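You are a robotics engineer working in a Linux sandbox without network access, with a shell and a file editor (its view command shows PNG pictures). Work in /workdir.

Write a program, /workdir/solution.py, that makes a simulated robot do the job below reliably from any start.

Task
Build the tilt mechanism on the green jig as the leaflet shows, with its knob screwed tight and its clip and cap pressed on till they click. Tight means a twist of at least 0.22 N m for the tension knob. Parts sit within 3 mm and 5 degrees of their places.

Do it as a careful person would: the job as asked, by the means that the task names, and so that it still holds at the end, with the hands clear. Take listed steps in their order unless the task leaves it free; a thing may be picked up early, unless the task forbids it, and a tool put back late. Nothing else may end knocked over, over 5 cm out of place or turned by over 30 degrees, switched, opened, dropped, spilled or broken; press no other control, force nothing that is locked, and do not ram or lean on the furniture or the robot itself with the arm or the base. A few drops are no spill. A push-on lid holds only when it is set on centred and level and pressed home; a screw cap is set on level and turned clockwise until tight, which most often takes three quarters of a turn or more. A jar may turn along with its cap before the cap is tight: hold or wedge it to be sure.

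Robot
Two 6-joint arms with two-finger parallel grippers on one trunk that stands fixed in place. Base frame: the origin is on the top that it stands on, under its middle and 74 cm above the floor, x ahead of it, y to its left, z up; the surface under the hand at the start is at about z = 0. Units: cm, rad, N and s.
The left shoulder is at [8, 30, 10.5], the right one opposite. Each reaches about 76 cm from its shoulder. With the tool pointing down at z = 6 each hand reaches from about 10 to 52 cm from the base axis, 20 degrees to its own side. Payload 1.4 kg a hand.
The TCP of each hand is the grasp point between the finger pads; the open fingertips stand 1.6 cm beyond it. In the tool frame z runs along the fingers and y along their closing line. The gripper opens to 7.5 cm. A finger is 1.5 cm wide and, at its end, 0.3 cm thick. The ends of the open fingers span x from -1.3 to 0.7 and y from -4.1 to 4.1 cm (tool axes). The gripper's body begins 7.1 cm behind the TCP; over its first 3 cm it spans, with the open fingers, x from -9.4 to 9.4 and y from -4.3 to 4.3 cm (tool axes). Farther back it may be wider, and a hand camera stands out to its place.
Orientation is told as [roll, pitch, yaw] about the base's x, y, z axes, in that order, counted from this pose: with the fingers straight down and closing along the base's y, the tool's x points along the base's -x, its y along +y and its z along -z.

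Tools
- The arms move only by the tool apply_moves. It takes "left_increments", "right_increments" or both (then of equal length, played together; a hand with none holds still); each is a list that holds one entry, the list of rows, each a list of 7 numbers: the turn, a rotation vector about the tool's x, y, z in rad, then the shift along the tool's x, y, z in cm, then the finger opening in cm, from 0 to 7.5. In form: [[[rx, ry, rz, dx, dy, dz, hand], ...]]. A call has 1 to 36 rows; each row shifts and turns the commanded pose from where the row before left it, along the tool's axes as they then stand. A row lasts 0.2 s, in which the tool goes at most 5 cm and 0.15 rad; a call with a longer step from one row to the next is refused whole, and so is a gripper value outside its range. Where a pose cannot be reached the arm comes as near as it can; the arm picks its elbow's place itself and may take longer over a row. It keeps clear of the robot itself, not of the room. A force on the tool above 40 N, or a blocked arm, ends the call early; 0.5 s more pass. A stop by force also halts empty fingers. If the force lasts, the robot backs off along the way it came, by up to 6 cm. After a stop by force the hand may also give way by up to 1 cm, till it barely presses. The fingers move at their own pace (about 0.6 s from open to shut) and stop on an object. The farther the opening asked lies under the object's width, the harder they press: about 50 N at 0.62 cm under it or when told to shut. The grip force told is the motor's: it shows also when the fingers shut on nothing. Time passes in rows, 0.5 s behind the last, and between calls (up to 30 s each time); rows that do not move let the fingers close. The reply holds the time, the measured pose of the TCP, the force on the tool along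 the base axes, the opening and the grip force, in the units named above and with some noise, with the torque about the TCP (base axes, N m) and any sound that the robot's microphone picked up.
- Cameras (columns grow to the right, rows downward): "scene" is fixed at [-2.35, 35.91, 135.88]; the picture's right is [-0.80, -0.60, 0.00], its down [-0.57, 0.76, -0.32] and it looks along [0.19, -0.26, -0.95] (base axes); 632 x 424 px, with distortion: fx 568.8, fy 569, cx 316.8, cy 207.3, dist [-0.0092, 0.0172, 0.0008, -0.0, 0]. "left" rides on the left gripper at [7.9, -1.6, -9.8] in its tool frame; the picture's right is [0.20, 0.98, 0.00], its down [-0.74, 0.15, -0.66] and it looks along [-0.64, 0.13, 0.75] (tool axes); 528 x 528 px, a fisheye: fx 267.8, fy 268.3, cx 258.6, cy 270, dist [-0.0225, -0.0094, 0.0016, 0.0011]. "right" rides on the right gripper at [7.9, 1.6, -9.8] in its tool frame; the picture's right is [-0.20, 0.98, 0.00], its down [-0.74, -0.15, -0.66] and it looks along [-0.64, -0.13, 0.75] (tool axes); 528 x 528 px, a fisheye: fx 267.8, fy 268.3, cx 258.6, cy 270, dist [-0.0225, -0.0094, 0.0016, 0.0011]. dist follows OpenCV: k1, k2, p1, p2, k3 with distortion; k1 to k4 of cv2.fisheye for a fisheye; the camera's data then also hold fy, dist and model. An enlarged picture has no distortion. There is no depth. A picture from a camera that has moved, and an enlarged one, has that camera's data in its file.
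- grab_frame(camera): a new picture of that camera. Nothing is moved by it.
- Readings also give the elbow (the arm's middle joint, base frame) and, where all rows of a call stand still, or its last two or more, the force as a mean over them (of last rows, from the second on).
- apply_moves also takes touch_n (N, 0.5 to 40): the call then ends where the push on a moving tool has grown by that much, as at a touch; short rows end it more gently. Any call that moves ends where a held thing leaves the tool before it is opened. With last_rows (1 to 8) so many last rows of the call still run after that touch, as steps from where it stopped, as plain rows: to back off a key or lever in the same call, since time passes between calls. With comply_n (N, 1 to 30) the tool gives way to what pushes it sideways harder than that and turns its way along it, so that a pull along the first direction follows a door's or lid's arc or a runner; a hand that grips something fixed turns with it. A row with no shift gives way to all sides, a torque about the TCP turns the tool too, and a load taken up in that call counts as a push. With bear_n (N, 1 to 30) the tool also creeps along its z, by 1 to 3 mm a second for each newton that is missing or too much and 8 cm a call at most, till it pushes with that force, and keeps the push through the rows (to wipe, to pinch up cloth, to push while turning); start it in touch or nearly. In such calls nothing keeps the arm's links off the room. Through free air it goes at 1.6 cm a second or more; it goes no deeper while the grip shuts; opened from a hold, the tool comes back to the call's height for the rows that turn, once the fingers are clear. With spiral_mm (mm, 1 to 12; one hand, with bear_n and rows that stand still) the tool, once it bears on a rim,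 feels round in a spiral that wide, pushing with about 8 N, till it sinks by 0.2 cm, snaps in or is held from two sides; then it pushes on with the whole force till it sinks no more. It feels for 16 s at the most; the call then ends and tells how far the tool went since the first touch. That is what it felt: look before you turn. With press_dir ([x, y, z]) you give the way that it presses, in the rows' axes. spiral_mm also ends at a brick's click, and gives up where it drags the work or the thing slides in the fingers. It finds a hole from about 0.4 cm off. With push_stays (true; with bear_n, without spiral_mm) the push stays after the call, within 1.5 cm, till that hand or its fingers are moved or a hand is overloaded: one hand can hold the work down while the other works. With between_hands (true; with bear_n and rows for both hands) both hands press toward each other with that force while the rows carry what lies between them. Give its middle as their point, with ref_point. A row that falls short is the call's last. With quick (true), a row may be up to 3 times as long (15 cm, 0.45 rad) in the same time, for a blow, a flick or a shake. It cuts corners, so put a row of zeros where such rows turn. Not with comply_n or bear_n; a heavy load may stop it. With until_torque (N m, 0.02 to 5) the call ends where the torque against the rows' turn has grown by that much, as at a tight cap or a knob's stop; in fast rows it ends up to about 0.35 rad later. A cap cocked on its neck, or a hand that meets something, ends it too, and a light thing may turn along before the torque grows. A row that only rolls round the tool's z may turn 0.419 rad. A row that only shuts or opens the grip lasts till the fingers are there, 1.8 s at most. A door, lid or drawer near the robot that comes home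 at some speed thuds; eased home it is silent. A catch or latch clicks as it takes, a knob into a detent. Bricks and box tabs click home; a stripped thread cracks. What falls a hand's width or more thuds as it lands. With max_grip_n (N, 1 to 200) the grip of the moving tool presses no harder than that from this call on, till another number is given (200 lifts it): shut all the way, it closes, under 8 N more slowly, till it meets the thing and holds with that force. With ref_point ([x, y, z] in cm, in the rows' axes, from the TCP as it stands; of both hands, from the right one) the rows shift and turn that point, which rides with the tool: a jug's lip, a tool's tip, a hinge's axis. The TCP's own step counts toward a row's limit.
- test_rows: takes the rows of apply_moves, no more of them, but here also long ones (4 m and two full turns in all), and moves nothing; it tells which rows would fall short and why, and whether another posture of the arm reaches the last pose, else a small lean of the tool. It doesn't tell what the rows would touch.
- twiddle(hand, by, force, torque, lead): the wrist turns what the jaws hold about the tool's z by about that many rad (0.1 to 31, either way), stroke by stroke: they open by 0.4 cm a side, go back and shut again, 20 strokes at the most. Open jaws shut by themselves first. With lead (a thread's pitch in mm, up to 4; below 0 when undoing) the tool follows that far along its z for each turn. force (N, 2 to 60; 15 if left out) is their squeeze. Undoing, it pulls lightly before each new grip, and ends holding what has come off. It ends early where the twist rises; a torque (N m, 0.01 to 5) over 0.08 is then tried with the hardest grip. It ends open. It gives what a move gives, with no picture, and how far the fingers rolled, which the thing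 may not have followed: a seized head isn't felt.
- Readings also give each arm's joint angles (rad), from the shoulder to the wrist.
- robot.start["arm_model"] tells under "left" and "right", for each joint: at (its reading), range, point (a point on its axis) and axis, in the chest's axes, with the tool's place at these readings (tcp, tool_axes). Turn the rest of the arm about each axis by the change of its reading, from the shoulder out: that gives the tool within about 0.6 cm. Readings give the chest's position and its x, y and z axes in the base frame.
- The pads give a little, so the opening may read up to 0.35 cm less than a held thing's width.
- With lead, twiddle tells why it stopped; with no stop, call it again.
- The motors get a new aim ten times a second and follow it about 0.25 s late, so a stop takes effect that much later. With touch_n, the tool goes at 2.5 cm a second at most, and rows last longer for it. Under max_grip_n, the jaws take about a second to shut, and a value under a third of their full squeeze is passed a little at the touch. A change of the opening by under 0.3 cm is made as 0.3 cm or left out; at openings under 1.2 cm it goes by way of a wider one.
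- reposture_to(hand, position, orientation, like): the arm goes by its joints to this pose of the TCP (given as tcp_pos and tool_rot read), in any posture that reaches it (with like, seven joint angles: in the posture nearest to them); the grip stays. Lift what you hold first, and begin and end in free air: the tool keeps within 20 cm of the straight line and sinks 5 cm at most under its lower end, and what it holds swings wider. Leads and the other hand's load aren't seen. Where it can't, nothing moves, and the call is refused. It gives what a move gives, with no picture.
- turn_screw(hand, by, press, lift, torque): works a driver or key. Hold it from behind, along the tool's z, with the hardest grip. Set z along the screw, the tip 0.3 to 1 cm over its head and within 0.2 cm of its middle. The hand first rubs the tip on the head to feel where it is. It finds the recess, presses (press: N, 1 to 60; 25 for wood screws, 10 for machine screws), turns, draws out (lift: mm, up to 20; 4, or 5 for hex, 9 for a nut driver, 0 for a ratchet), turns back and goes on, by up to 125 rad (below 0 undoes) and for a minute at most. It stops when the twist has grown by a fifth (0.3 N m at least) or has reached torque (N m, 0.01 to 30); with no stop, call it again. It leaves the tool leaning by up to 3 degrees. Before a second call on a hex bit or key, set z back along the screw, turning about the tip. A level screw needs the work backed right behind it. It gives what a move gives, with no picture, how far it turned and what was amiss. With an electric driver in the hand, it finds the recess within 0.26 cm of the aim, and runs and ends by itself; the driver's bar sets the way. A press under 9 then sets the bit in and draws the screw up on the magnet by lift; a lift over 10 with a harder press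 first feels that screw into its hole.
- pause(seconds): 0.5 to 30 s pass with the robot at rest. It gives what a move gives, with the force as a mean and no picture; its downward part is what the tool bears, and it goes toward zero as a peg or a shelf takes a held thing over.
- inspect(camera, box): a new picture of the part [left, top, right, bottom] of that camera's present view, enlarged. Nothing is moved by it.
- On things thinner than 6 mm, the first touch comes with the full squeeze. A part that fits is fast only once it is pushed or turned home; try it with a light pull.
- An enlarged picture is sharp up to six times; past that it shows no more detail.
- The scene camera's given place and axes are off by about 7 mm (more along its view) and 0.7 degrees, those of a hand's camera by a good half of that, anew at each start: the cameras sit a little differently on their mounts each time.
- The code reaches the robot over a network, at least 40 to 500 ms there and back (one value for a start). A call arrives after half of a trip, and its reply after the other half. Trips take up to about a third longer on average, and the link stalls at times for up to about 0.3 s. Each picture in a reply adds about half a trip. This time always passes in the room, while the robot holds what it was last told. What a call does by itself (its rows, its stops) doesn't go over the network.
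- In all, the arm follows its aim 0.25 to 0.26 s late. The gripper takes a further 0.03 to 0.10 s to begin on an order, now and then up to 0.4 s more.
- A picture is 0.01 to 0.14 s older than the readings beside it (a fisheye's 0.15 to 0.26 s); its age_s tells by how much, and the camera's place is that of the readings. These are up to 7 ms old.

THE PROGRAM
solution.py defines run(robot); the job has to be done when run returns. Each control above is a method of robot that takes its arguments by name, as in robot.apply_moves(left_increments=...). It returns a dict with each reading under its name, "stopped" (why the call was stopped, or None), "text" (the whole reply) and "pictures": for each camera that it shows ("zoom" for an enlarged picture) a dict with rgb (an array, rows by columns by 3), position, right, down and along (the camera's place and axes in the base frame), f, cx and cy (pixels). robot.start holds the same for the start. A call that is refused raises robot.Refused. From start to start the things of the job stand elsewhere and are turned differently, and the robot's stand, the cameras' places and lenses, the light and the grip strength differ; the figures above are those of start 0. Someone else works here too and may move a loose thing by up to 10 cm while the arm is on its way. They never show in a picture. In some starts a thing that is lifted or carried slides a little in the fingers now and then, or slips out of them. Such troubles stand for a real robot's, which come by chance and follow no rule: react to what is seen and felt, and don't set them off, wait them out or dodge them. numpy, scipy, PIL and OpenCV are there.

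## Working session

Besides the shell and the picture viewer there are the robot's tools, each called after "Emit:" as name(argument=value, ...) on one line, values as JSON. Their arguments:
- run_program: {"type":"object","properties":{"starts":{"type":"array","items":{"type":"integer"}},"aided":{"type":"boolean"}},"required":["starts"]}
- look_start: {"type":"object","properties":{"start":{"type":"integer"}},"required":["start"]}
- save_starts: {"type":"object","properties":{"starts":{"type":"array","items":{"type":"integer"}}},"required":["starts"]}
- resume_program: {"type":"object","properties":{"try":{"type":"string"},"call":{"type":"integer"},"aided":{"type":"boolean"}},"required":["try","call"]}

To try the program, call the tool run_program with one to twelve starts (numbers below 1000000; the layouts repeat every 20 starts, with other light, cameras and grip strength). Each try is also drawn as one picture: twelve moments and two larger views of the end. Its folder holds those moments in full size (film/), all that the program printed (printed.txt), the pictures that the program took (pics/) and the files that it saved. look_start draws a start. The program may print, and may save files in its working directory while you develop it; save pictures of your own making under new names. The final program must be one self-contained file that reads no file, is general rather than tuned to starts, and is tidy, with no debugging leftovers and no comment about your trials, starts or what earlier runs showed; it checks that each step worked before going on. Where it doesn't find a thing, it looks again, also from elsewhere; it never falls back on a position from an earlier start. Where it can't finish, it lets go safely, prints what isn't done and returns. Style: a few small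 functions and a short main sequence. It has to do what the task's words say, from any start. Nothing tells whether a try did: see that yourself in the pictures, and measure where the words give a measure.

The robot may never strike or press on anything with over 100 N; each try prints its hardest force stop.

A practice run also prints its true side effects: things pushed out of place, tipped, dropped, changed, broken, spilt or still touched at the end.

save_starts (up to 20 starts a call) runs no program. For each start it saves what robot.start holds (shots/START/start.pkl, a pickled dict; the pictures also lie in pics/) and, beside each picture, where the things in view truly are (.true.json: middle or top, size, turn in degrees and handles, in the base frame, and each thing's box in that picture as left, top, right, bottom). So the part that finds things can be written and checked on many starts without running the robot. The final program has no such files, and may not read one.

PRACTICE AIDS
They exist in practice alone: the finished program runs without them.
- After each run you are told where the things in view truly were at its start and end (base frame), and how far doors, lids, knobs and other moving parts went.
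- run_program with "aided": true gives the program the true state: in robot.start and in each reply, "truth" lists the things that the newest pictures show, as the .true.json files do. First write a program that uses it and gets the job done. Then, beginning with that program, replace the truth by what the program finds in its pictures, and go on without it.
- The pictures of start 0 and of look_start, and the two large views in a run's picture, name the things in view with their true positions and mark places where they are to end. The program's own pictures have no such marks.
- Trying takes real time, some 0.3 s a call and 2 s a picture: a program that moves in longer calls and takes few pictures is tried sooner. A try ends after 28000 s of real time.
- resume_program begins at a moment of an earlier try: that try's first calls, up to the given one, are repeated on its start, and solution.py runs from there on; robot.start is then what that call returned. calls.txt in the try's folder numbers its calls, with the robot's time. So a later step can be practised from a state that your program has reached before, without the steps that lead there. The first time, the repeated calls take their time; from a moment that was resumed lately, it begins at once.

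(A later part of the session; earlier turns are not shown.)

```bash
cd /workdir/src; cat c_models.py d_arm.py
```

```text
# ---------------------------------------------------------------- the hand, the jig and the parts

STUD = np.array([0.0, -6.2, 0.0])
STUD_TOP = 12.1
PIVOT = np.array([0.0, -0.47, 4.0])
GREEN, BLUE, WHITE = np.array([-0.8, 1.2, -0.4]), np.array([-0.7, 0.0, 0.7]), np.full(3, 0.58)


@functools.lru_cache(maxsize=None)
def hand_shape(width, side):
    """The gripper at this opening with its camera, in the tool's frame; only the fingers have marks."""
    hand = Shape()
    for way in (-1, 1):
        def at(x, out, z):
            return np.array([x, way * (width / 2 + out), z])
        hand.line(at(0.5, 0, 1.6), at(-0.48, 0, 1.6), pitch=0.1).line(at(-0.48, 0, 1.6), at(-2.51, 0, -0.9), pitch=0.15)
        hand.line(at(0.66, 0, 1.6), at(0.66, 0.26, 1.6), pitch=0.08)
        hand.line(at(0.7, 0.31, 1.4), at(0.7, 0.754, -1.164), pitch=0.15)
        hand.line(at(0.7, 0.754, -1.164), at(0.77, 1.449, -3), pitch=0.15)
        tip, waist, root = ([at(x, out, z) for x in xs for out in outs] for z, xs, outs in (
            (1.6, (-0.48, 0.66), (0, 0.26)), (-1.16, (-2.72, 0.7), (0, 0.75)), (-6, (-9, 0.75), (0.2, 2.6))))
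        hand.solid(np.array(tip + waist)).solid(np.array(waist + root))
    hand.block((-9.5, 0.7), (-4.3, 4.3), (-9, -6.4)).block((-8, -1), (-3.2, 3.2), (-18, -9))
    return hand


def camera_shape(side):
    return Shape().block((6, 11.2), (-1.6 * side - 2.2, -1.6 * side + 2.2), (-13.5, -8.2))


def jig_shape():
    jig = Shape().block((-8.98, 8.98), (-11.98, 11.98), (0.06, 0.95)).block((-7.6, 7.6), (-10.2, 10.2), (0.9, 1.3))
    jig.slab(rectangle(0, 0, 9.0, 11.98), 0.09, 0.93, GREEN).slab(rectangle(0, 0, 7.6, 10.2), 1.0, 1.3, -GREEN)
    jig.loop(rectangle(-5.2, -5.5, 0.815, 2.216, 1.32), WHITE, 0.2)
    for x, y in rectangle(0, 0, 6.0, 8.8):
        jig.ring((x, y, 2.1), 0.2, tint=WHITE)
    for way in (-1, 1):
        jig.solid(np.array([(way * x, PIVOT[1] + y, z) for x in (2.93, 3.3)
                            for y, z in ((-2.6, 1.3), (2.6, 1.3), (-1.5, 5.3), (1.5, 5.3))]))
    jig.ring(STUD + 2.8 * Z, 1.11, tint=WHITE)
    return jig.round([(0.395, 2.8), (0.395, STUD_TOP - 0.1), (0.3, STUD_TOP)], middle=STUD)


def jig_rim():
    rim = Shape()
    for way in (-1, 1):
        rim.block((way * 7.6, way * 9), (-12, 12), (0.5, 1)).block((-9, 9), (way * 10.2, way * 12), (0.5, 1))
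    return rim


def leaflet_shape():
    sheet = np.array([(-9.6, -21, 0.3), (-9.6, 21, 0.3), (3.5, 21, 26.5), (3.5, -21, 26.5)])
    return Shape().loop(sheet, pitch=1.0).solid(np.vstack([sheet, [(9.6, -21, 0), (9.6, 21, 0)]]))


def rest_shape():
    """The wooden rest of the pin and the clip, in the pin's frame."""
    return Shape().block((-0.5, 7.5), (-6.9, 2.1), (-2.6, -1.6)).block((1.0, 7.0), (-0.8, 0.8), (-1.6, 0.1))


def robot_shape():
    """The mast and the arms' feet, in the base frame."""
    body = Shape().round([(6.5, 0), (6.5, 3)]).round([(3.5, 3), (3.5, 40)])
    for y in (-30, 30):
        body.round([(6.0, 0), (6.0, 15)], middle=np.array([6, y, 0])).block((2, 10), (y / 2, y), (0, 0.6))
    return body


def washer_shape(radius, height, hole, bevel):
    washer = Shape().round([(radius, bevel), (radius, height - bevel)])
    return washer.ring(Z * (height - bevel), hole)


def cup_shape():
    cup = Shape().tube(Z * 0.03, Z * 1.15, 2.1).ring(Z * 0.03, 2.1).ring(Z * 1.15, 2.1)
    cup.ring(Z * 1.2, 1.877).ring(Z * 1.1, 1.777).ring(Z * 0.3, 0.464)
    spokes = circle(Z, 12)
    for start, end in zip(spokes, np.roll(spokes, 1, axis=0)):
        cup.solid(np.array([radius * spoke + Z * z for spoke in (start, end) for radius in (1.85, 2.1) for z in (0.1, 1.12)]))
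    return cup.solid(np.vstack([2.1 * spokes + Z * z for z in (0.03, 0.27)]))


def spring_shape():
    spring = Shape().slab(1.7 * circle(Z, 48)[:, :2], 0.24, 3.76, BLUE).tube(Z * 0.24, Z * 3.76, 1.7, tint=BLUE)
    return spring.solid(np.vstack([1.7 * circle(Z, 16) + Z * z for z in (0.24, 3.76)]))


def knob_shape():
    angles = np.arange(48) * np.pi / 24
    spokes = np.c_[np.cos(angles), np.sin(angles), np.zeros(48)]
    knob = Shape().ring(Z * 3.0, 1.128)
    for radius, z in ((2.4, 0.02), (2.4, 2.79), (2.2, 3.0)):
        knob.loop(spokes * (radius + 0.094 * np.cos(8 * angles))[:, None] + Z * z)
    for spoke in spokes[::6]:
        knob.tube(1.77 * spoke + Z * 0.1, 1.77 * spoke + Z * 2.7, 0.725)
    return knob.solid(np.vstack([radius * spokes[::6] + Z * z for radius, z in ((2.47, 0), (2.47, 2.75), (2.25, 2.97))]))


def cap_shape():
    return Shape().round([(1.6, 0.79), (1.6, 1.59), (1.4, 1.8)]).round([(1.03, 0.08), (1.03, 0.79)])


def housing_shape():
    housing = Shape().prism(rectangle(-6.255, 0, 8.615, 2.8), 0.03, 2.58).ring(Z * 2.58, 0.43)
    housing.round([(1.865, 2.58), (1.865, 5.19)], middle=-10.14 * X).ring((-10.14, 0, 5.19), 1.508)
    return housing.ring((-5.7, -2.8, 1.25), 0.43, Y).ring((-5.7, 2.8, 1.25), 0.43, Y)


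def lever_shape():
    lever = Shape().pillow((-1.22, 1.22), (-1.1, 1.1), (0.0, 1.4), 0.14)
    for start, end in ((-9.11, -1.22), (1.22, 3.08)):
        lever.round([(0.4, start), (0.4, end)], X, 0.87 * Z)
    paddle = np.array([(-9.11, -0.89), (-9.11, 0.89), (-13.33, 1.47), (-13.94, 0.98), (-13.94, -0.98), (-13.33, -1.47)])
    return lever.slab(paddle, 0.2, 1.35, -WHITE, 0.2).solid(np.array([(x, y, z) for x, y in paddle for z in (0.2, 1.35)]))


def pin_shape():
    pin = Shape().round([(0.79, -1.475), (0.9, -1.37), (0.9, -0.08)], X).round([(0.403, 0), (0.403, 6.72)], X)
    return pin.round([(0.288, 6.72), (0.288, 7.59)], X).round([(0.403, 7.59), (0.403, 7.7), (0.2, 8.25)], X)


def clip_shape():
    clip = Shape().prism(rectangle(0, 0, 0.594, 1.186), 4.456, 5.58).prism(rectangle(0, 0, 0.329, 1.2), 3.054, 4.456)
    for way in (-1, 1):
        clip.prism(rectangle(0, way * 0.755, 0.329, 0.445), 0.0, 3.054)
    return clip


class Hold:
    """A way to hold a part: where the fingertips' middle comes on it, its width there, the yaws and leans."""

    def __init__(self, tips, width, yaws=np.arange(24) * np.pi / 12, leans=np.arange(-0.25, 0.7, 0.1), cost=0.0, force=200):
        self.tips, self.width, self.yaws, self.leans, self.cost, self.force = tips, width, yaws, leans, cost, force


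class Thing:
    """Something to be found: its shape, its height where it lies about, and its colour beside the table's.

    The colour is (brightness, red over green, green over blue, spread of the brightness), as logarithms.
    It is looked for on the patch, which is the whole shape if none is given.
    """

    def __init__(self, name, shape, colour, symmetry=1, lying=0.0, patch=None):
        self.name, self.shape, self.colour, self.symmetry, self.lying = name, shape, np.array(colour), symmetry, lying
        self.patch = patch or shape
        self.middle = (self.patch.skin.min(axis=0) + self.patch.skin.max(axis=0)) / 2
        self.size = norm(self.patch.skin - self.middle, axis=1).max()

    def spread(self, height):
        """How unsure the pose is while the thing stands somewhere near a guess."""
        return np.array([0.01, 0.01, 0.001 if self.symmetry == ROUND else 0.3 * self.symmetry, 3.0, 3.0, height])

    def turned_like(self, frame, other):
        """The pose that looks the same as frame and is turned most like the other."""
        turn = heading(other) - heading(frame)
        return frame @ flat(yaw=turn if self.symmetry == ROUND else turn - wrap(turn, 2 * np.pi / self.symmetry))


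class Part(Thing):
    """A thing to be built in: its seat on the jig, the step at which it enters there, and the ways to hold it."""

    def __init__(self, name, shape, colour, seat, entry, holds, symmetry=1, lying=0.0):
        super().__init__(name, shape, colour, symmetry, lying)
        self.seat, self.mouth, self.holds = seat, norm(entry), holds
        self.way = -entry / self.mouth

    def before(self, margin):
        """The step from the seat to where the part is this far from entering."""
        return -(self.mouth + margin) * self.way


def on_stud(name, shape, colour, height, holds, symmetry, yaw=0.0):
    return Part(name, shape, colour, flat(STUD + height * Z, yaw), (STUD_TOP - height) * Z, holds, symmetry)


ROUND = 24
BOTH_WAYS = (0.0, np.pi)
JIG = Thing("green jig", jig_shape(), (-0.3, -0.38, 0.07, 0.5), patch=jig_rim())
ROBOT, LEAFLET, REST = robot_shape(), leaflet_shape(), rest_shape()
STOP = Part("rubber stop", washer_shape(1.1, 1.5, 0.4, 0.1), (0.37, -0.08, -0.08, 0.35), flat((0, 7.4, 1.3)), 1.1 * Z,
            [Hold(0.45 * Z, 2.2, force=18)], ROUND)
LEVER = Part("height lever", lever_shape(), (-0.3, -0.11, -0.18, 1.0), flat((0, 4.03, 1.3)), 1.4 * Z,
             [Hold(0.35 * Z, 2.2, BOTH_WAYS, (0.15, 0.25, 0.35, 0.45, 0.55))])
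HOUSING = on_stud("rocker housing", housing_shape(), (-0.1, -0.13, -0.2, 0.5), 2.8,
                  [Hold((-10.14, 0, 3.0), 3.73, (np.pi / 2 - off, np.pi / 2 + off), cost=off) for off in np.arange(5) * np.pi / 12],
                  1, -np.pi / 2)
PIN = Part("pivot pin", pin_shape(), (-0.2, 0.08, 0.45, 0.6), flat(PIVOT - 3.3 * X), -8.25 * X,
           [Hold((-1.0, 0, -0.55), 1.8, (0.0,), (0.45, 0.55))], lying=2.6)
CLIP = Part("pin clip", clip_shape(), (-0.25, 0.7, -0.05, 0.6), flat(PIVOT * Y + (3.85, 0, 1.3)), 4.0 * Z,
            [Hold(4.6 * Z, 2.37, BOTH_WAYS), Hold(4.6 * Z, 1.19, (-np.pi / 2, np.pi / 2), cost=0.5)], 2, lying=1.0)
CUP = on_stud("spring cup", cup_shape(), (0.2, -0.11, -0.15, 0.6), 5.38, [Hold(0.35 * Z, 4.2)], ROUND)
SPRING = on_stud("tension spring", spring_shape(), (-0.3, -0.36, -0.52, 0.6), 5.68, [Hold(1.4 * Z, 3.4)], ROUND)
DISC = on_stud("thrust disc", washer_shape(1.9, 0.9, 0.43, 0.08), (0.5, -0.1, -0.13, 0.35), 9.68, [Hold(0.3 * Z, 3.8)], ROUND)
KNOB = on_stud("tension knob", knob_shape(), (-0.75, -0.11, -0.19, 0.45), 10.58,
               [Hold(0.6 * Z, 4.99, np.arange(8) * np.pi / 4)], 8)
CAP = Part("knob cap", cap_shape(), (-0.1, 0.38, 0.5, 0.5), flat(STUD + 12.8 * Z), 0.8 * Z, [Hold(1.0 * Z, 3.2)], ROUND)
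PARTS = [STOP, LEVER, HOUSING, PIN, CLIP, CUP, SPRING, DISC, KNOB, CAP]


# ---------------------------------------------------------------- arms

FLAW_SPREAD = np.r_[[0.04] * 6, 1e-4, [7e-4] * 3, [2e-3] * 2, [0.007] * 3, [0.6] * 3, 0.002, 0.002, 0.02, 1.5, 1.5, 0.1]
VIEW_SPREAD = np.r_[[0.004] * 3, [0.1] * 3]


class Chain:
    """An arm's nominal kinematics in the base frame, for many postures at once."""

    def __init__(self, model, chest):
        used = np.any(model["axis"], axis=1)
        self.rest, self.limits = np.array(model["at"])[used], np.array(model["range"])[used]
        self.points = carry(chest, np.array(model["point"])[used])
        self.axes = np.array(model["axis"])[used] @ chest[:3, :3].T
        self.axes /= norm(self.axes, axis=1, keepdims=True)
        self.tool = chest @ pose(model["tcp"], squared(model["tool_axes"]))
        self.twists = np.zeros((6, 4, 4))
        for twist, point, axis in zip(self.twists, self.points, self.axes):
            twist[:3, :3], twist[:3, 3] = np.cross(np.eye(3), axis), np.cross(point, axis)

    def links(self, joints):
        """The points on the joints' axes, these axes, and the tool's pose."""
        angles = (joints - self.rest)[..., None, None]
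        turns = np.eye(4) + np.sin(angles) * self.twists + (1 - np.cos(angles)) * (self.twists @ self.twists)
        for joint in range(1, 6):
            turns[..., joint, :, :] = turns[..., joint - 1, :, :] @ turns[..., joint, :, :]
        points = (turns[..., :3, :3] @ self.points[..., None])[..., 0] + turns[..., :3, 3]
        return points, (turns[..., :3, :3] @ self.axes[..., None])[..., 0], turns[..., 5, :, :] @ self.tool

    def forward(self, joints):
        """The tool's pose, and for each joint how it turns and shifts the tool."""
        points, axes, tool = self.links(joints)
        return tool, np.concatenate([axes, np.cross(axes, tool[..., None, :3, 3] - points)], axis=-1)

    def solve(self, goals, joints, forward=None):
        """Joint angles for these poses, and how far they stay inside their limits (-1 if there are none)."""
        weights = np.r_[[20.0] * 3, [1.0] * 3]
        for _ in range(25):
            tool, rates = (forward or self.forward)(joints)
            miss, rates = gap(tool, goals) * weights, rates * weights
            if np.abs(miss).max() < 1e-3:
                break
            step = np.linalg.solve(rates @ np.swapaxes(rates, -1, -2) + np.eye(6), rates @ miss[..., None])[..., 0]
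            joints = joints + step / np.maximum(1, np.abs(step).max(axis=-1, keepdims=True) / 0.4)
        slack = np.minimum(joints - self.limits[:, 0], self.limits[:, 1] - joints).min(axis=-1)
        return joints, np.where(norm(miss, axis=-1) < 0.02, slack, -1.0)

    def seeds(self, goals):
        """Rough joint angles for these poses of the base frame."""
        wrist = carry(inv(self.tool), self.points[5])
        out = goals[..., :3, :3] @ wrist + goals[..., :3, 3] - self.points[0]
        bearing = np.arctan2(out[..., 1], out[..., 0])
        yaw = np.arctan2(-goals[..., 0, 1], goals[..., 1, 1])
        joints = np.broadcast_to(self.rest, bearing.shape + (6,)).copy()
        joints[..., 0] = bearing * self.axes[0, 2]
        joints[..., 5] = wrap(yaw - bearing) * self.axes[5, 2]
        return joints


class Arm:
    """One arm with its hand camera. What it sees of the jig and of its own fingers corrects its poses."""

    height_error = 0.4

    def __init__(self, robot, name):
        start = robot.start
        self.robot, self.name, self.side = robot, name, 1 if name == "left" else -1
        self.chain = Chain(start["arm_model"][name], pose(start["chest position"], squared(start["chest axes"])))
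        self.base, self.flaws, self.views, self.finger_fit = np.eye(4), np.zeros(24), [], None
        self.joints, self.grip, self.sounds = self.chain.rest, 7.5, []
        self.read(start)
        self.aim = self.reading
        self.given_mount = inv(self.reading) @ camera_pose(start["pictures"][name])

    def read(self, reply):
        axes = Rotation.from_euler("xyz", reply[self.name + "_tool_rot"]).as_matrix() @ DOWN
        self.reading = pose(reply[self.name + "_tcp_pos"], axes)
        self.joints = self.chain.solve(self.reading, np.delete(reply[self.name + "_joint angles"], 2))[0]
        self.width, self.force = reply[self.name + "_grip_width"], np.array(reply[self.name + "_ft_force"])
        self.torque = np.array(reply[self.name + "_wrist_torque"])
        self.sounds += [line for line in reply["text"].splitlines() if line.startswith("heard")]
        self.reply = reply

    def forward(self, joints, flaws=None):
        """The tool's true pose: the joints have offsets and sag, and the jig is not quite where it seemed."""
        flaws = self.flaws if flaws is None else flaws
        sag = self.chain.forward(joints)[1][..., 5] * flaws[6:12]
        tool, rates = self.chain.forward(joints + flaws[:6] + sag)
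        return nudged(self.base, flaws[18:]) @ tool, rates

    def mount(self, flaws=None):
        flaws = self.flaws if flaws is None else flaws
        return inv(nudged(np.eye(4), flaws[12:18])) @ self.given_mount

    @property
    def tool(self):
        return self.forward(self.joints)[0]

    def solve(self, goals, joints=None):
        return self.chain.solve(goals, self.chain.seeds(inv(self.base) @ goals) if joints is None else joints, self.forward)

    def calibrate(self):
        """Fits the flaws to all views of the jig and to the view of the fingers."""
        def misses(scaled):
            flaws, result = scaled * FLAW_SPREAD, [scaled]
            if self.views:
                joints, cameras = (np.array(column) for column in zip(*self.views))
                result.append((gap(self.forward(joints, flaws)[0], cameras @ inv(self.mount(flaws))) / VIEW_SPREAD).ravel())
            if self.finger_fit:
                weights = np.linalg.cholesky(inv(self.finger_fit.covariance + np.diag(VIEW_SPREAD / 10) ** 2)).T
                result.append(weights @ gap(nudged(np.eye(4), flaws[12:18]), self.finger_fit.pose))
            return np.concatenate(result)
        self.flaws = least_squares(misses, self.flaws / FLAW_SPREAD, loss="soft_l1", f_scale=3.0, max_nfev=20).x * FLAW_SPREAD

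    def look(self, point=None, radius=0.0):
        tool = self.tool
        hand = (hand_shape(round(self.width, 1), self.side), tool)
        return shoot(self.robot, self.name, tool @ self.mount(), point, radius, [hand])

    def rest(self, seconds=0.5):
        self.read(self.robot.pause(seconds=seconds))

    def row_to(self, aim):
        """The row that takes the commanded pose to aim, rounded as the robot takes it."""
        step = inv(self.aim) @ aim
        turn, shift = rotvec(step).round(3), step[:3, 3].round(2)
        self.aim = self.aim @ pose(shift, rot(turn))
        return [*turn.tolist(), *shift.tolist(), self.grip], self.aim

    def play(self, aims, **options):
        """Leads the commanded pose through these nominal poses; tells whether it got through unstopped."""
        rows = []
        for aim in aims:
            start, step = self.aim, gap(self.aim, aim)
            count = int(max(norm(step[:3]) / 0.145, norm(step[3:]) / 4.5)) + 1
            rows += [self.row_to(nudged(start, step * (row + 1) / count)) for row in range(count)]
        for first in range(0, len(rows), 36):
            steps, aims = zip(*rows[first:first + 36])
            self.read(self.robot.apply_moves(**{self.name + "_increments": [list(steps)]}, **options))
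            if self.reply["stopped"] or np.abs(gap(aims[-1], self.reading) * [20, 20, 20, 1, 1, 1]).max() > 3.0:
                self.aim = self.reading
                return False
        return True

    def swing(self, postures, pace=3.0):
        """Goes through these postures, straight in the joints."""
        aims, here = [], self.chain.solve(self.aim, self.joints)[0]
        for posture in postures:
            probe = self.chain.forward(np.linspace(here, posture, 13))[0]
            steps = gap(probe[:-1], probe[1:])
            count = 12 * max(norm(steps[:, :3], axis=1).max() / 0.11, norm(steps[:, 3:], axis=1).max() / pace)
            aims += list(self.chain.forward(np.linspace(here, posture, int(count) + 2)[1:])[0])
            here = posture
        return self.play(aims)

    def trace(self, tools, **options):
        """Leads the tool through these true poses, one to a row."""
        return self.play(self.chain.forward(self.solve(tools, np.tile(self.joints, (len(tools), 1)))[0])[0], **options)

    def error(self, goal):
        """The step from the pose that is read now to the one that would be read at the goal."""
        return gap(self.reading, self.chain.forward(self.solve(goal, self.joints)[0])[0])

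    def move(self, step, pace=1.5, **options):
        count = int(max(norm(step[3:]) / pace, norm(step[:3]) / 0.08)) + 1
        return self.play([nudged(self.aim, step * row / count) for row in range(1, count + 1)], **options)

    def glide(self, goal, pace=1.5, **options):
        """Goes straight to the goal, leaving behind whatever the arm pressed with."""
        return self.move(self.error(goal) + gap(self.aim, self.reading), pace, **options)

    def settle(self, goal, within=0.1, weights=np.ones(3), pace=1.5):
        """Glides to the goal and makes up for the joints' friction, in half steps since they stick and slip."""
        free = norm(self.error(goal)[3:]) < 0.4 or self.glide(goal, pace)
        for _ in range(7):
            error = self.error(goal)
            if not free or norm(error * np.r_[4, 4, 4, weights]) < within:
                break
            free = self.move(0.55 * error)
        return free

    def fingers(self, opening, **options):
        self.grip = float(np.clip(opening, 0, 7.5))
        return self.play([self.aim], **options)
```

```bash
cd /workdir/src; cat e_find.py f_plan.py g_cell.py
```

```text
# ---------------------------------------------------------------- searching the table

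CELLS = 3
CORNER = np.array([6.0, -68.0])
CHART = np.dstack([*np.mgrid[0:68 * CELLS, 0:136 * CELLS] / CELLS + CORNER[:, None, None], np.zeros((68 * CELLS, 136 * CELLS))])
HUES = np.array([[1 / 3, 1 / 3, 1 / 3], [1, -1, 0], [0, 1, -1]], np.float32)


def paint(canvas, outlines):
    """Fills the convex hulls of these lists of (row, column) points."""
    for points in outlines:
        hull = cv2.convexHull(np.clip(16 * points[:, ::-1], -1e6, 1e6).astype(np.int32))
        cv2.fillConvexPoly(canvas, hull, 1, shift=4)
    return canvas


def chart(picture, base, height, known):
    """The table as a map at this height: its colours beside the table's own, and where nothing known is in the way."""
    points, eye = carry(base, CHART + height * Z), picture.pose[:3, 3]
    pixels = picture.pixels(points).reshape(*CHART.shape[:2], 2)
    seen = picture.shows(pixels) & ((points - eye) @ picture.pose[:3, 2] > 0)
    corners = [carry(inv(base) @ place, hull) for shape, place in known + picture.blockers for hull in shape.hulls]
    eye = carry(inv(base), eye)
    shadows = [eye + (hull - eye) * (eye[2] - height) / np.maximum(eye[2] - hull[:, 2:], 0.5) for hull in corners]
    covered = paint(np.zeros(seen.shape, np.uint8), [(shadow[:, :2] - CORNER) * CELLS for shadow in shadows])
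    seen &= cv2.dilate(covered, np.ones((3, 3))) == 0
    colours = sample(picture.tone, pixels) @ HUES.T
    warmth = colours[..., 1] + colours[..., 2]
    table = seen & (warmth > 0.15)
    return colours - (np.median(colours[table], axis=0) if table.any() else 0), seen


def likeness(colours, colour):
    """How much each of these colours is like that one, from 0 to 1."""
    spread = np.r_[colour[3], [0.42 * norm(colour[1:3])] * 2]
    return np.exp(-(((colours - colour[:3]) / spread) ** 2).sum(axis=-1) / 2).astype(np.float32)


def summed(image, area):
    return cv2.filter2D(image, -1, area, borderType=cv2.BORDER_CONSTANT)


def guesses(thing, picture, base, known, count=4):
    """The likeliest poses of a thing by its colour and its footprint, as (score, pose), best first."""
    colours, seen = chart(picture, base, thing.lying + thing.middle[2], known)
    like, seen = likeness(colours, thing.colour) * seen, seen.astype(np.float32)
    half = int((thing.size + 1.5) * CELLS)
    yaws = np.arange(48) * np.pi / 24 if thing.symmetry == 1 else [0.0]
    scores = []
    for yaw in yaws:
        inside = paint(np.zeros((2 * half + 1,) * 2, np.float32),
                       [((hull - thing.middle) @ rot(-Z * yaw))[:, :2] * CELLS + half for hull in thing.patch.hulls])
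        around = cv2.dilate(inside, np.ones((9, 9))) - cv2.dilate(inside, np.ones((3, 3)))
        means = [summed(like, area) / np.maximum(summed(seen, area), least * area.sum())
                 for area, least in ((inside, 0.7), (around, 0.3))]
        scores.append(means[0] - 2 * means[1])
    best, which, found = np.max(scores, axis=0), np.argmax(scores, axis=0), []
    while len(found) < count and best.max() > max([0.1] + [0.5 * score for score, _ in found]):
        cell = np.unravel_index(np.argmax(best), best.shape)
        frame = flat(CHART[cell] + thing.lying * Z, yaws[which[cell]]) @ pose(-thing.middle * (1, 1, 0))
        found.append((best[cell], base @ frame))
        best[norm(CHART - CHART[cell], axis=2) < 1.5 + thing.size / 2] = 0
    return found


def close_ups(camera, thing, guess, reach):
    """New pictures of a thing: an enlarged one, after a whole one if that doesn't show it all."""
    zoom = camera.look(carry(guess, thing.middle), thing.size + reach + 0.5)
    return [zoom] if zoom.shows(zoom.pixels(carry(guess, thing.patch.skin))).mean() > 0.9 else [camera.look(), zoom]


def examine(camera, thing, guess, known):
    """Fits a thing near a rough guess, which may have it the wrong way round."""
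    pictures = close_ups(camera, thing, guess, 2.5)
    starts = (guess, guess @ pivoted(thing.middle, np.pi * Z)) if thing.symmetry == 1 else (guess,)
    turns = {1: (-0.08, 0.08), 2: np.arange(1, 12) * np.pi / 12, 8: (-0.26, 0.26), ROUND: ()}[thing.symmetry]
    spread = thing.spread(1.5 if thing is JIG else camera.height_error)
    fit = max((locate(thing.shape, pictures, start, spread, 2.5, yawed(start, turns), known) for start in starts), key=merit)
    note("examine", thing.name, getattr(camera, "name"), fit.share, fit.count, fit.pose[:3, 3], np.degrees(heading(fit.pose)), judge(thing, fit.pose))
    show(pictures[-1], (thing.shape, fit.pose))
    return fit


def cartons(picture, base, known):
    """Large patches of cardboard, as upright shapes in the base frame."""
    colours, seen = chart(picture, base, 0.0, known)
    brown = (seen & (colours[..., 1] + colours[..., 2] > 0.1)).astype(np.uint8)
    count, labels, sizes, _ = cv2.connectedComponentsWithStats(cv2.morphologyEx(brown, cv2.MORPH_OPEN, np.ones((3, 3))))
    boxes = Shape()
    for label in range(1, count):
        points = CHART[labels == label]
        if sizes[label, cv2.CC_STAT_AREA] > 50 * CELLS ** 2 and points[:, 0].max() > CHART[-3, 0, 0]:
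            outline = points[ConvexHull(points[:, :2]).vertices]
            boxes.solid(np.vstack([outline, outline + 10 * Z]))
    return boxes


# ---------------------------------------------------------------- planning

TIPS = np.array([0.2, 0.0, 1.6])
RAISE = 2.5
HOPELESS = 30
CAMERAS = {side: camera_shape(side) for side in (1, -1)}


def backed(tools, by=6.5):
    """These tool poses drawn back along the fingers."""
    return tools @ pose(-by * Z)


def hand_shapes(arm, width):
    return [(hand_shape(round(min(width, 7.5), 1), arm.side), np.eye(4)), (CAMERAS[arm.side], np.eye(4))]


def clearance(tools, movers, obstacles):
    """For each tool pose, the least distance of the shapes that ride with the tool from the obstacle points."""
    result = np.empty(len(tools))
    for index, tool in enumerate(tools):
        near = carry(inv(tool), obstacles[norm(obstacles - tool[:3, 3], axis=1) < 22])
        result[index] = min(shape.distance(carry(inv(place), near)).min(initial=9.0) for shape, place in movers)
    return result


def strain(arm, tools, lift, width, obstacles):
    """How awkward these tool poses are, also shifted by lift and drawn back; infinite where they can't be taken."""
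    stations = (tools, shifted(tools, lift), backed(tools, 3.0), backed(tools))
    joints, slack = arm.solve(tools)
    for others in stations[1:3]:
        slack = np.minimum(slack, arm.solve(others, joints)[1])
    cost = np.full(len(tools), np.inf)
    good = slack > 0.05
    slack = np.clip(arm.solve(stations[3], joints)[1], -0.1, slack)
    room = np.min([clearance(poses[good], hand_shapes(arm, width), obstacles) for poses in stations], axis=0)
    cost[good] = (10 * np.maximum(0, 0.2 - slack[good]) + 0.15 * joints[good, 5] ** 2
                  + 1.5 * np.maximum(0, 1.0 - room) + 40 * np.maximum(0, 0.1 - room))
    return cost


def withdrawn(arm, tool):
    """The tool's pose drawn back along the fingers, less far where the arm's reach ends."""
    tools = np.array([backed(tool, by) for by in (6.5, 5.0, 4.0, 3.0)])
    return tools[np.argmax(np.r_[arm.solve(tools[:-1])[1] > 0.04, True])]


def grasps_of(hold):
    """The tool's poses in the part's frame, by yaw in steps of 15 degrees and by lean."""
    return np.array([[hand_pose(hold.tips, step * np.pi / 12, lean) @ pose(-TIPS) for lean in hold.leans]
                     for step in range(ROUND)])


def hold_costs(arm, hold, place, lift, play, obstacles):
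    """The strain of each grasp of this hold on a part at this place."""
    grasps = grasps_of(hold)
    steps = np.round(np.multiply(hold.yaws, 12 / np.pi)).astype(int) % ROUND
    tools = (place @ grasps[steps]).reshape(-1, 4, 4)
    costs = np.full(grasps.shape[:2], np.inf)
    costs[steps] = strain(arm, tools, lift, hold.width + play, obstacles).reshape(len(steps), -1)
    return costs + hold.cost / 2 + np.abs(hold.leans) / 2 + 4 * np.maximum(0, np.abs(hold.leans) - 0.5)


class Plan:
    """Which arm takes a part and how, where it brings it, and how the part tips as the fingers close."""

    def __init__(self, cost=np.inf, arm=None, hold=None, grasp=None, goal=None):
        self.cost, self.arm, self.hold, self.grasp, self.goal, self.tilt = cost, arm, hold, grasp, goal, np.eye(4)

    def tool_on(self, place):
        return place @ self.tilt @ self.grasp


def survey_grasps(arms, part, place, lift, play, obstacles):
    return {(arm, hold): hold_costs(arm, hold, place, lift, play, obstacles) for arm in arms for hold in part.holds}


def best_plan(part, taking, leaving, goal):
    """The easiest grasp that serves both for taking the part and for leaving it at goal."""
    best = Plan()
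    for (arm, hold), costs in taking.items():
        for turn in range(part.symmetry):
            total = costs + np.roll(leaving[arm, hold], -turn * ROUND // part.symmetry, axis=0)
            index = np.unravel_index(np.argmin(total), total.shape)
            if total[index] < best.cost:
                best = Plan(total[index], arm, hold, grasps_of(hold)[index], goal @ flat(yaw=2 * np.pi * turn / part.symmetry))
    return best


def free_spots(part, obstacles):
    """Poses on the table before and beside the jig where the part has room around it."""
    yaws = np.arange(-2, 3) * np.pi / 4 + heading(part.seat) if part.symmetry == 1 else [0.0]
    spots = np.array([flat((x, y, 0), yaw) for x in np.arange(-22, 3, 4) for y in np.arange(-24, 25, 4) for yaw in yaws])
    room = clearance(spots, [(part.shape, np.eye(4))], obstacles)
    return spots[np.argsort(-np.minimum(room, 5) + norm(spots[:, :3, 3] + 12 * X, axis=1) / 50)[:min(30, (room > 2).sum())]]


def plan_from(arms, part, start, obstacles):
    """The easiest way to bring the part from start to its seat, or else to a spot from which that is easier."""
    taking = survey_grasps(arms, part, start, RAISE * Z, 2.0, obstacles)
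    seating = survey_grasps(arms, part, part.seat, part.before(1.3), 0.8, obstacles)
    best = best_plan(part, taking, seating, part.seat)
    if best.cost > 4.0 and part.lying == 0 and min(costs.min() for costs in taking.values()) < HOPELESS:
        for spot in free_spots(part, obstacles):
            resting = survey_grasps(arms, part, spot, RAISE * Z, 2.0, obstacles)
            plan = best_plan(part, taking, resting, spot)
            plan.cost += best_plan(part, resting, seating, part.seat).cost + 1.5
            best = min(best, plan, key=lambda one: one.cost)
            if best.cost < 4.5:
                break
    return best


def plan_carry(arms, part, start, obstacles):
    """Plans the carry. At the end of the reach the hand may come in aslant, so that the lever rolls into its grip."""
    for roll in (0, 0.15, -0.15, 0.3, -0.3) if part is LEVER else (0,):
        tilt = shifted(pivoted(part.holds[0].tips, roll * X), 1.3 * abs(roll) * Z)
        plan = plan_from(arms, part, start @ tilt, obstacles)
        if plan.cost < HOPELESS:
            plan.tilt = tilt
            return plan
    raise Trouble(f"no hand can take the {part.name} where it lies")


def route(arm, goal, load, obstacles):
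    """Postures that lead to the goal over all obstacles, rising no more than that takes."""
    end, slack = arm.solve(goal)
    if slack < 0:
        raise Trouble(f"the {arm.name} arm can't reach its goal")
    movers = hand_shapes(arm, arm.width) + load
    best = (-np.inf, [end])
    for first, second in sorted(itertools.product(np.arange(5) * 0.11, repeat=2), key=sum):
        postures = [np.maximum(joints - rise * np.eye(6)[1], arm.chain.limits[:, 0] + 0.05)
                    for joints, rise in ((arm.joints, first), (end, second))] + [end]
        tools = arm.forward(np.vstack([np.linspace(a, b, 2 + int(np.abs(b - a).max() / 0.06))
                                       for a, b in zip([arm.joints] + postures, postures)]))[0]
        height = np.min([(tools @ place @ np.c_[shape.skin, np.ones(len(shape.skin))].T)[:, 2].min(axis=1)
                         for shape, place in movers], axis=0)
        room = np.minimum(clearance(tools, movers, obstacles), height - 2.0)
        away = [norm(gap(ending, tools) * [8, 8, 8, 1, 1, 1], axis=1) for ending in tools[[0, -1]]]
        needed = np.minimum(2.0, np.minimum(room[0] + 0.25 * away[0], room[-1] + 0.25 * away[1]) - 0.3)
        best = max(best, ((room - needed).min(), postures), key=lambda option: option[0])
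        if best[0] > 0:
            break
    return best[1]


# ---------------------------------------------------------------- the work cell

SURE = 0.75
LEAST_SHARE = {JIG: 0.4, STOP: 0.55, LEVER: 0.45, HOUSING: 0.45, PIN: 0.45, CLIP: 0.25, CUP: 0.55, SPRING: 0.45, DISC: 0.6,
               KNOB: 0.38, CAP: 0.4}
SEARCH_ORDER = [CLIP, SPRING, CAP, PIN, HOUSING, KNOB, LEVER, CUP, DISC, STOP]


class SceneCamera:
    name, height_error = "scene", 0.15

    def __init__(self, robot):
        self.robot, self.pose = robot, camera_pose(robot.start["pictures"]["scene"])

    def look(self, point=None, radius=0.0):
        return shoot(self.robot, self.name, self.pose, point, radius)


class Cell:
    """The arms, the scene camera, the part in hand, and where everything else is believed to be."""

    def __init__(self, robot):
        self.arms, self.scene = [Arm(robot, "left"), Arm(robot, "right")], SceneCamera(robot)
        self.base, self.places, self.fixtures, self.load = np.eye(4), {}, {ROBOT: np.eye(4)}, None

    def take_origin(self, jig):
        """From now on, tells all poses in the jig's frame."""
        self.base = inv(flat(jig[:3, 3] * (1, 1, 0), heading(jig)))
        self.places, self.fixtures = {JIG: np.eye(4)}, {ROBOT: self.base}
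        self.scene.pose = self.base @ self.scene.pose
        for arm in self.arms:
            arm.base = self.base

    def shapes(self, but=None):
        return [(thing.shape, place) for thing, place in self.places.items() if thing is not but]

    def obstacles(self, but=None):
        return np.vstack([carry(place, shape.skin) for shape, place in self.shapes(but) + list(self.fixtures.items())])

    def travel(self, arm, goal):
        """Moves the other arm out of the way and this one to the goal."""
        for other in self.arms:
            if other is not arm:
                self.park(other)
        self.swing(arm, goal)

    def swing(self, arm, goal):
        load = [(self.load.part.shape, self.load.held)] if self.load and self.load.arm is arm else []
        for _ in range(2):
            free = arm.swing(route(arm, goal, load, self.obstacles()))
            if load:
                self.load.check()
            if free:
                return
        raise Trouble(f"the {arm.name} arm is held up on its way")

    def park(self, arm):
        goal = arm.base @ hand_pose((8, 52 * arm.side, 17), 1.45 * arm.side, 0.2)
        if norm(gap(arm.tool, goal)[3:]) > 6:
            self.swing(arm, goal)


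def view_of(cell, arm, point):
    """A tool pose from which the hand camera looks down on this point, or None."""
    out = point - carry(arm.base, arm.chain.points[0])
    for height, lean in itertools.product((30, 26, 22), (0.2, 0.35, 0.05, 0.5, -0.1, 0.65)):
        axes = hand_pose(Z, np.arctan2(out[1], out[0]), lean)[:3, :3]
        ray = axes @ (-0.25, 0, 0.97)
        tool = pose(point + ray * height / ray[2] - axes @ arm.given_mount[:3, 3], axes)
        if tool[2, 3] > 14 and arm.solve(tool)[1] > 0.08 and clearance([tool], hand_shapes(arm, 7.5), cell.obstacles())[0] > 4:
            return tool
    return None


def lookouts(cell):
    """Yields cameras that overlook the table: the scene camera, then the hands' cameras from place to place."""
    for arm in cell.arms:
        cell.park(arm)
    arm.rest()
    yield cell.scene
    for arm in cell.arms:
        for x, y in ((22, 48), (46, 42), (28, 26), (48, 20), (38, 2), (18, 8)):
            tool = view_of(cell, arm, carry(cell.base, (x, y * arm.side, 0)))
            if tool is not None:
                arm.fingers(7.5)
                cell.travel(arm, tool)
                arm.rest()
                yield arm


def search(cell, camera, picture, thing, near=None):
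    """Looks closely at the likely places in the picture, or at those near a pose; the thing's pose, or None."""
    known = cell.shapes(thing) + [item for item in cell.fixtures.items() if item[0] is not REST]
    best = Fit(None) if near is None else examine(camera, thing, near, known)
    for score, guess in guesses(thing, picture, cell.base, known) if best.share < SURE else ():
        if near is not None and norm(carry(guess, thing.middle) - carry(near, thing.middle)) > 14:
            continue
        note("guess", thing.name, float(score), guess[:3, 3])
        best = max(best, examine(camera, thing, guess, known), key=lambda fit: fit.share * (fit.count > 15))
        if best.share > SURE:
            break
    return best.pose if best.share > LEAST_SHARE[thing] and best.count > 15 else None


def remember(cell, thing, place):
    cell.places[thing] = place
    if thing is PIN:
        cell.fixtures[REST] = place


def find(cell, things, cameras):
    """Searches with these cameras, one after another, until all these things have a place."""
    for camera in cameras if any(thing not in cell.places for thing in things) else ():
        picture = camera.look()
        for thing in things:
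            place = None if thing in cell.places else search(cell, camera, picture, thing)
            if place is not None:
                remember(cell, thing, place)
        if all(thing in cell.places for thing in things):
            break


def survey(cell):
    """Finds the jig, what stands behind it and the parts, as far as the scene camera shows them."""
    find(cell, [JIG], (cell.scene for _ in lookouts(cell)))
    if JIG not in cell.places:
        raise Trouble("the green jig is nowhere to be seen")
    cell.take_origin(cell.places[JIG])
    judge.base = cell.base
    fit = locate(JIG.shape, [cell.scene.look(np.zeros(3), 18)], np.eye(4), [0.012] * 3 + [1.5] * 3, 2.0)
    note("scene jig", fit.share, gap(np.eye(4), fit.pose))
    if fit.share > LEAST_SHARE[JIG]:
        cell.scene.pose = inv(fit.pose) @ cell.scene.pose
    picture = cell.scene.look()
    fit = locate(LEAFLET, [picture], pose(24 * X), [0.01, 0.01, 0.1, 15, 15, 0.5], 16,
                 yawed(pose(24 * X), (-0.12, -0.08, -0.04, 0.04, 0.08, 0.12)))
    note("leaflet", fit.share, fit.pose[:3, 3])
    if fit.share > 0.35:
        cell.fixtures[LEAFLET] = fit.pose
    cell.fixtures[cartons(picture, cell.base, cell.shapes() + list(cell.fixtures.items()))] = cell.base
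    find(cell, SEARCH_ORDER, [cell.scene])


def study_fingers(arm):
    """Finds how the hand camera sits, from pictures of the fingers."""
    for opening in (2.0, 4.0, 6.0):
        arm.fingers(opening)
        arm.rest()
        pictures = [Picture(picture.data, arm.given_mount) for picture in (arm.look(arm.tool[:3, 3], 4.5), arm.look())]
        fit = locate(hand_shape(round(arm.width, 2), arm.side), pictures, np.eye(4), [0.007] * 3 + [0.8] * 3, 1.6)
        note("fingers", arm.name, fit.share, gap(np.eye(4), fit.pose), arm.width)
        arm.finger_fit = max(fit, arm.finger_fit or fit, key=lambda one: one.share)
    arm.calibrate()


def viewpoints(cell, arm, count):
    """Tool poses from which the jig is seen, as unlike each other as the arm allows."""
    bearing = np.arctan2(*-carry(arm.base, arm.chain.points[0])[1::-1])
    tools = []
    for yaw, lean, roll, height in itertools.product((0, -0.5, 0.5, -1.0, 1.0), (0.35, 0.1, 0.55), (0, -0.3, 0.3), (24, 28)):
        axes = hand_pose(Z, bearing + yaw, lean)[:3, :3] @ rot(X * roll)
        ray = axes @ (-0.36, 0, 0.93)
        tools.append(pose(ray * height / ray[2] - axes @ arm.given_mount[:3, 3], axes))
    tools = np.array(tools)
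    joints, slack = arm.solve(tools)
    good = (slack > 0.08) & (tools[:, 2, 3] > 13) & (clearance(tools, hand_shapes(arm, 7.5), cell.obstacles()) > 4.5)
    if not good.any():
        raise Trouble(f"the {arm.name} hand can't get over the jig")
    tools, joints, chosen = tools[good], joints[good], [0]
    while len(chosen) < count:
        chosen.append(np.argmax(norm(joints[:, None] - joints[chosen], axis=2).min(axis=1)))
    return tools[chosen]


def study_jig(cell, arm):
    """Calibrates the arm on several views of the jig."""
    arm.fingers(7.5)
    for tool in viewpoints(cell, arm, 12):
        cell.travel(arm, tool)
        arm.rest()
        picture = arm.look()
        reach = 6.0 if len(arm.views) < 3 else 3.0
        fit = locate(JIG.shape, [picture], np.eye(4), [0.1] * 3 + [3.0] * 3, reach, yawed(np.eye(4), (-0.07, 0.07)))
        note("view", arm.name, fit.share, gap(np.eye(4), fit.pose))
        if fit.share > 0.6:
            arm.views.append((arm.joints, inv(fit.pose) @ picture.pose))
            arm.calibrate()
        if len(arm.views) == 7:
            break
    if len(arm.views) < 4:
        raise Trouble(f"the {arm.name} camera doesn't see the jig")
```

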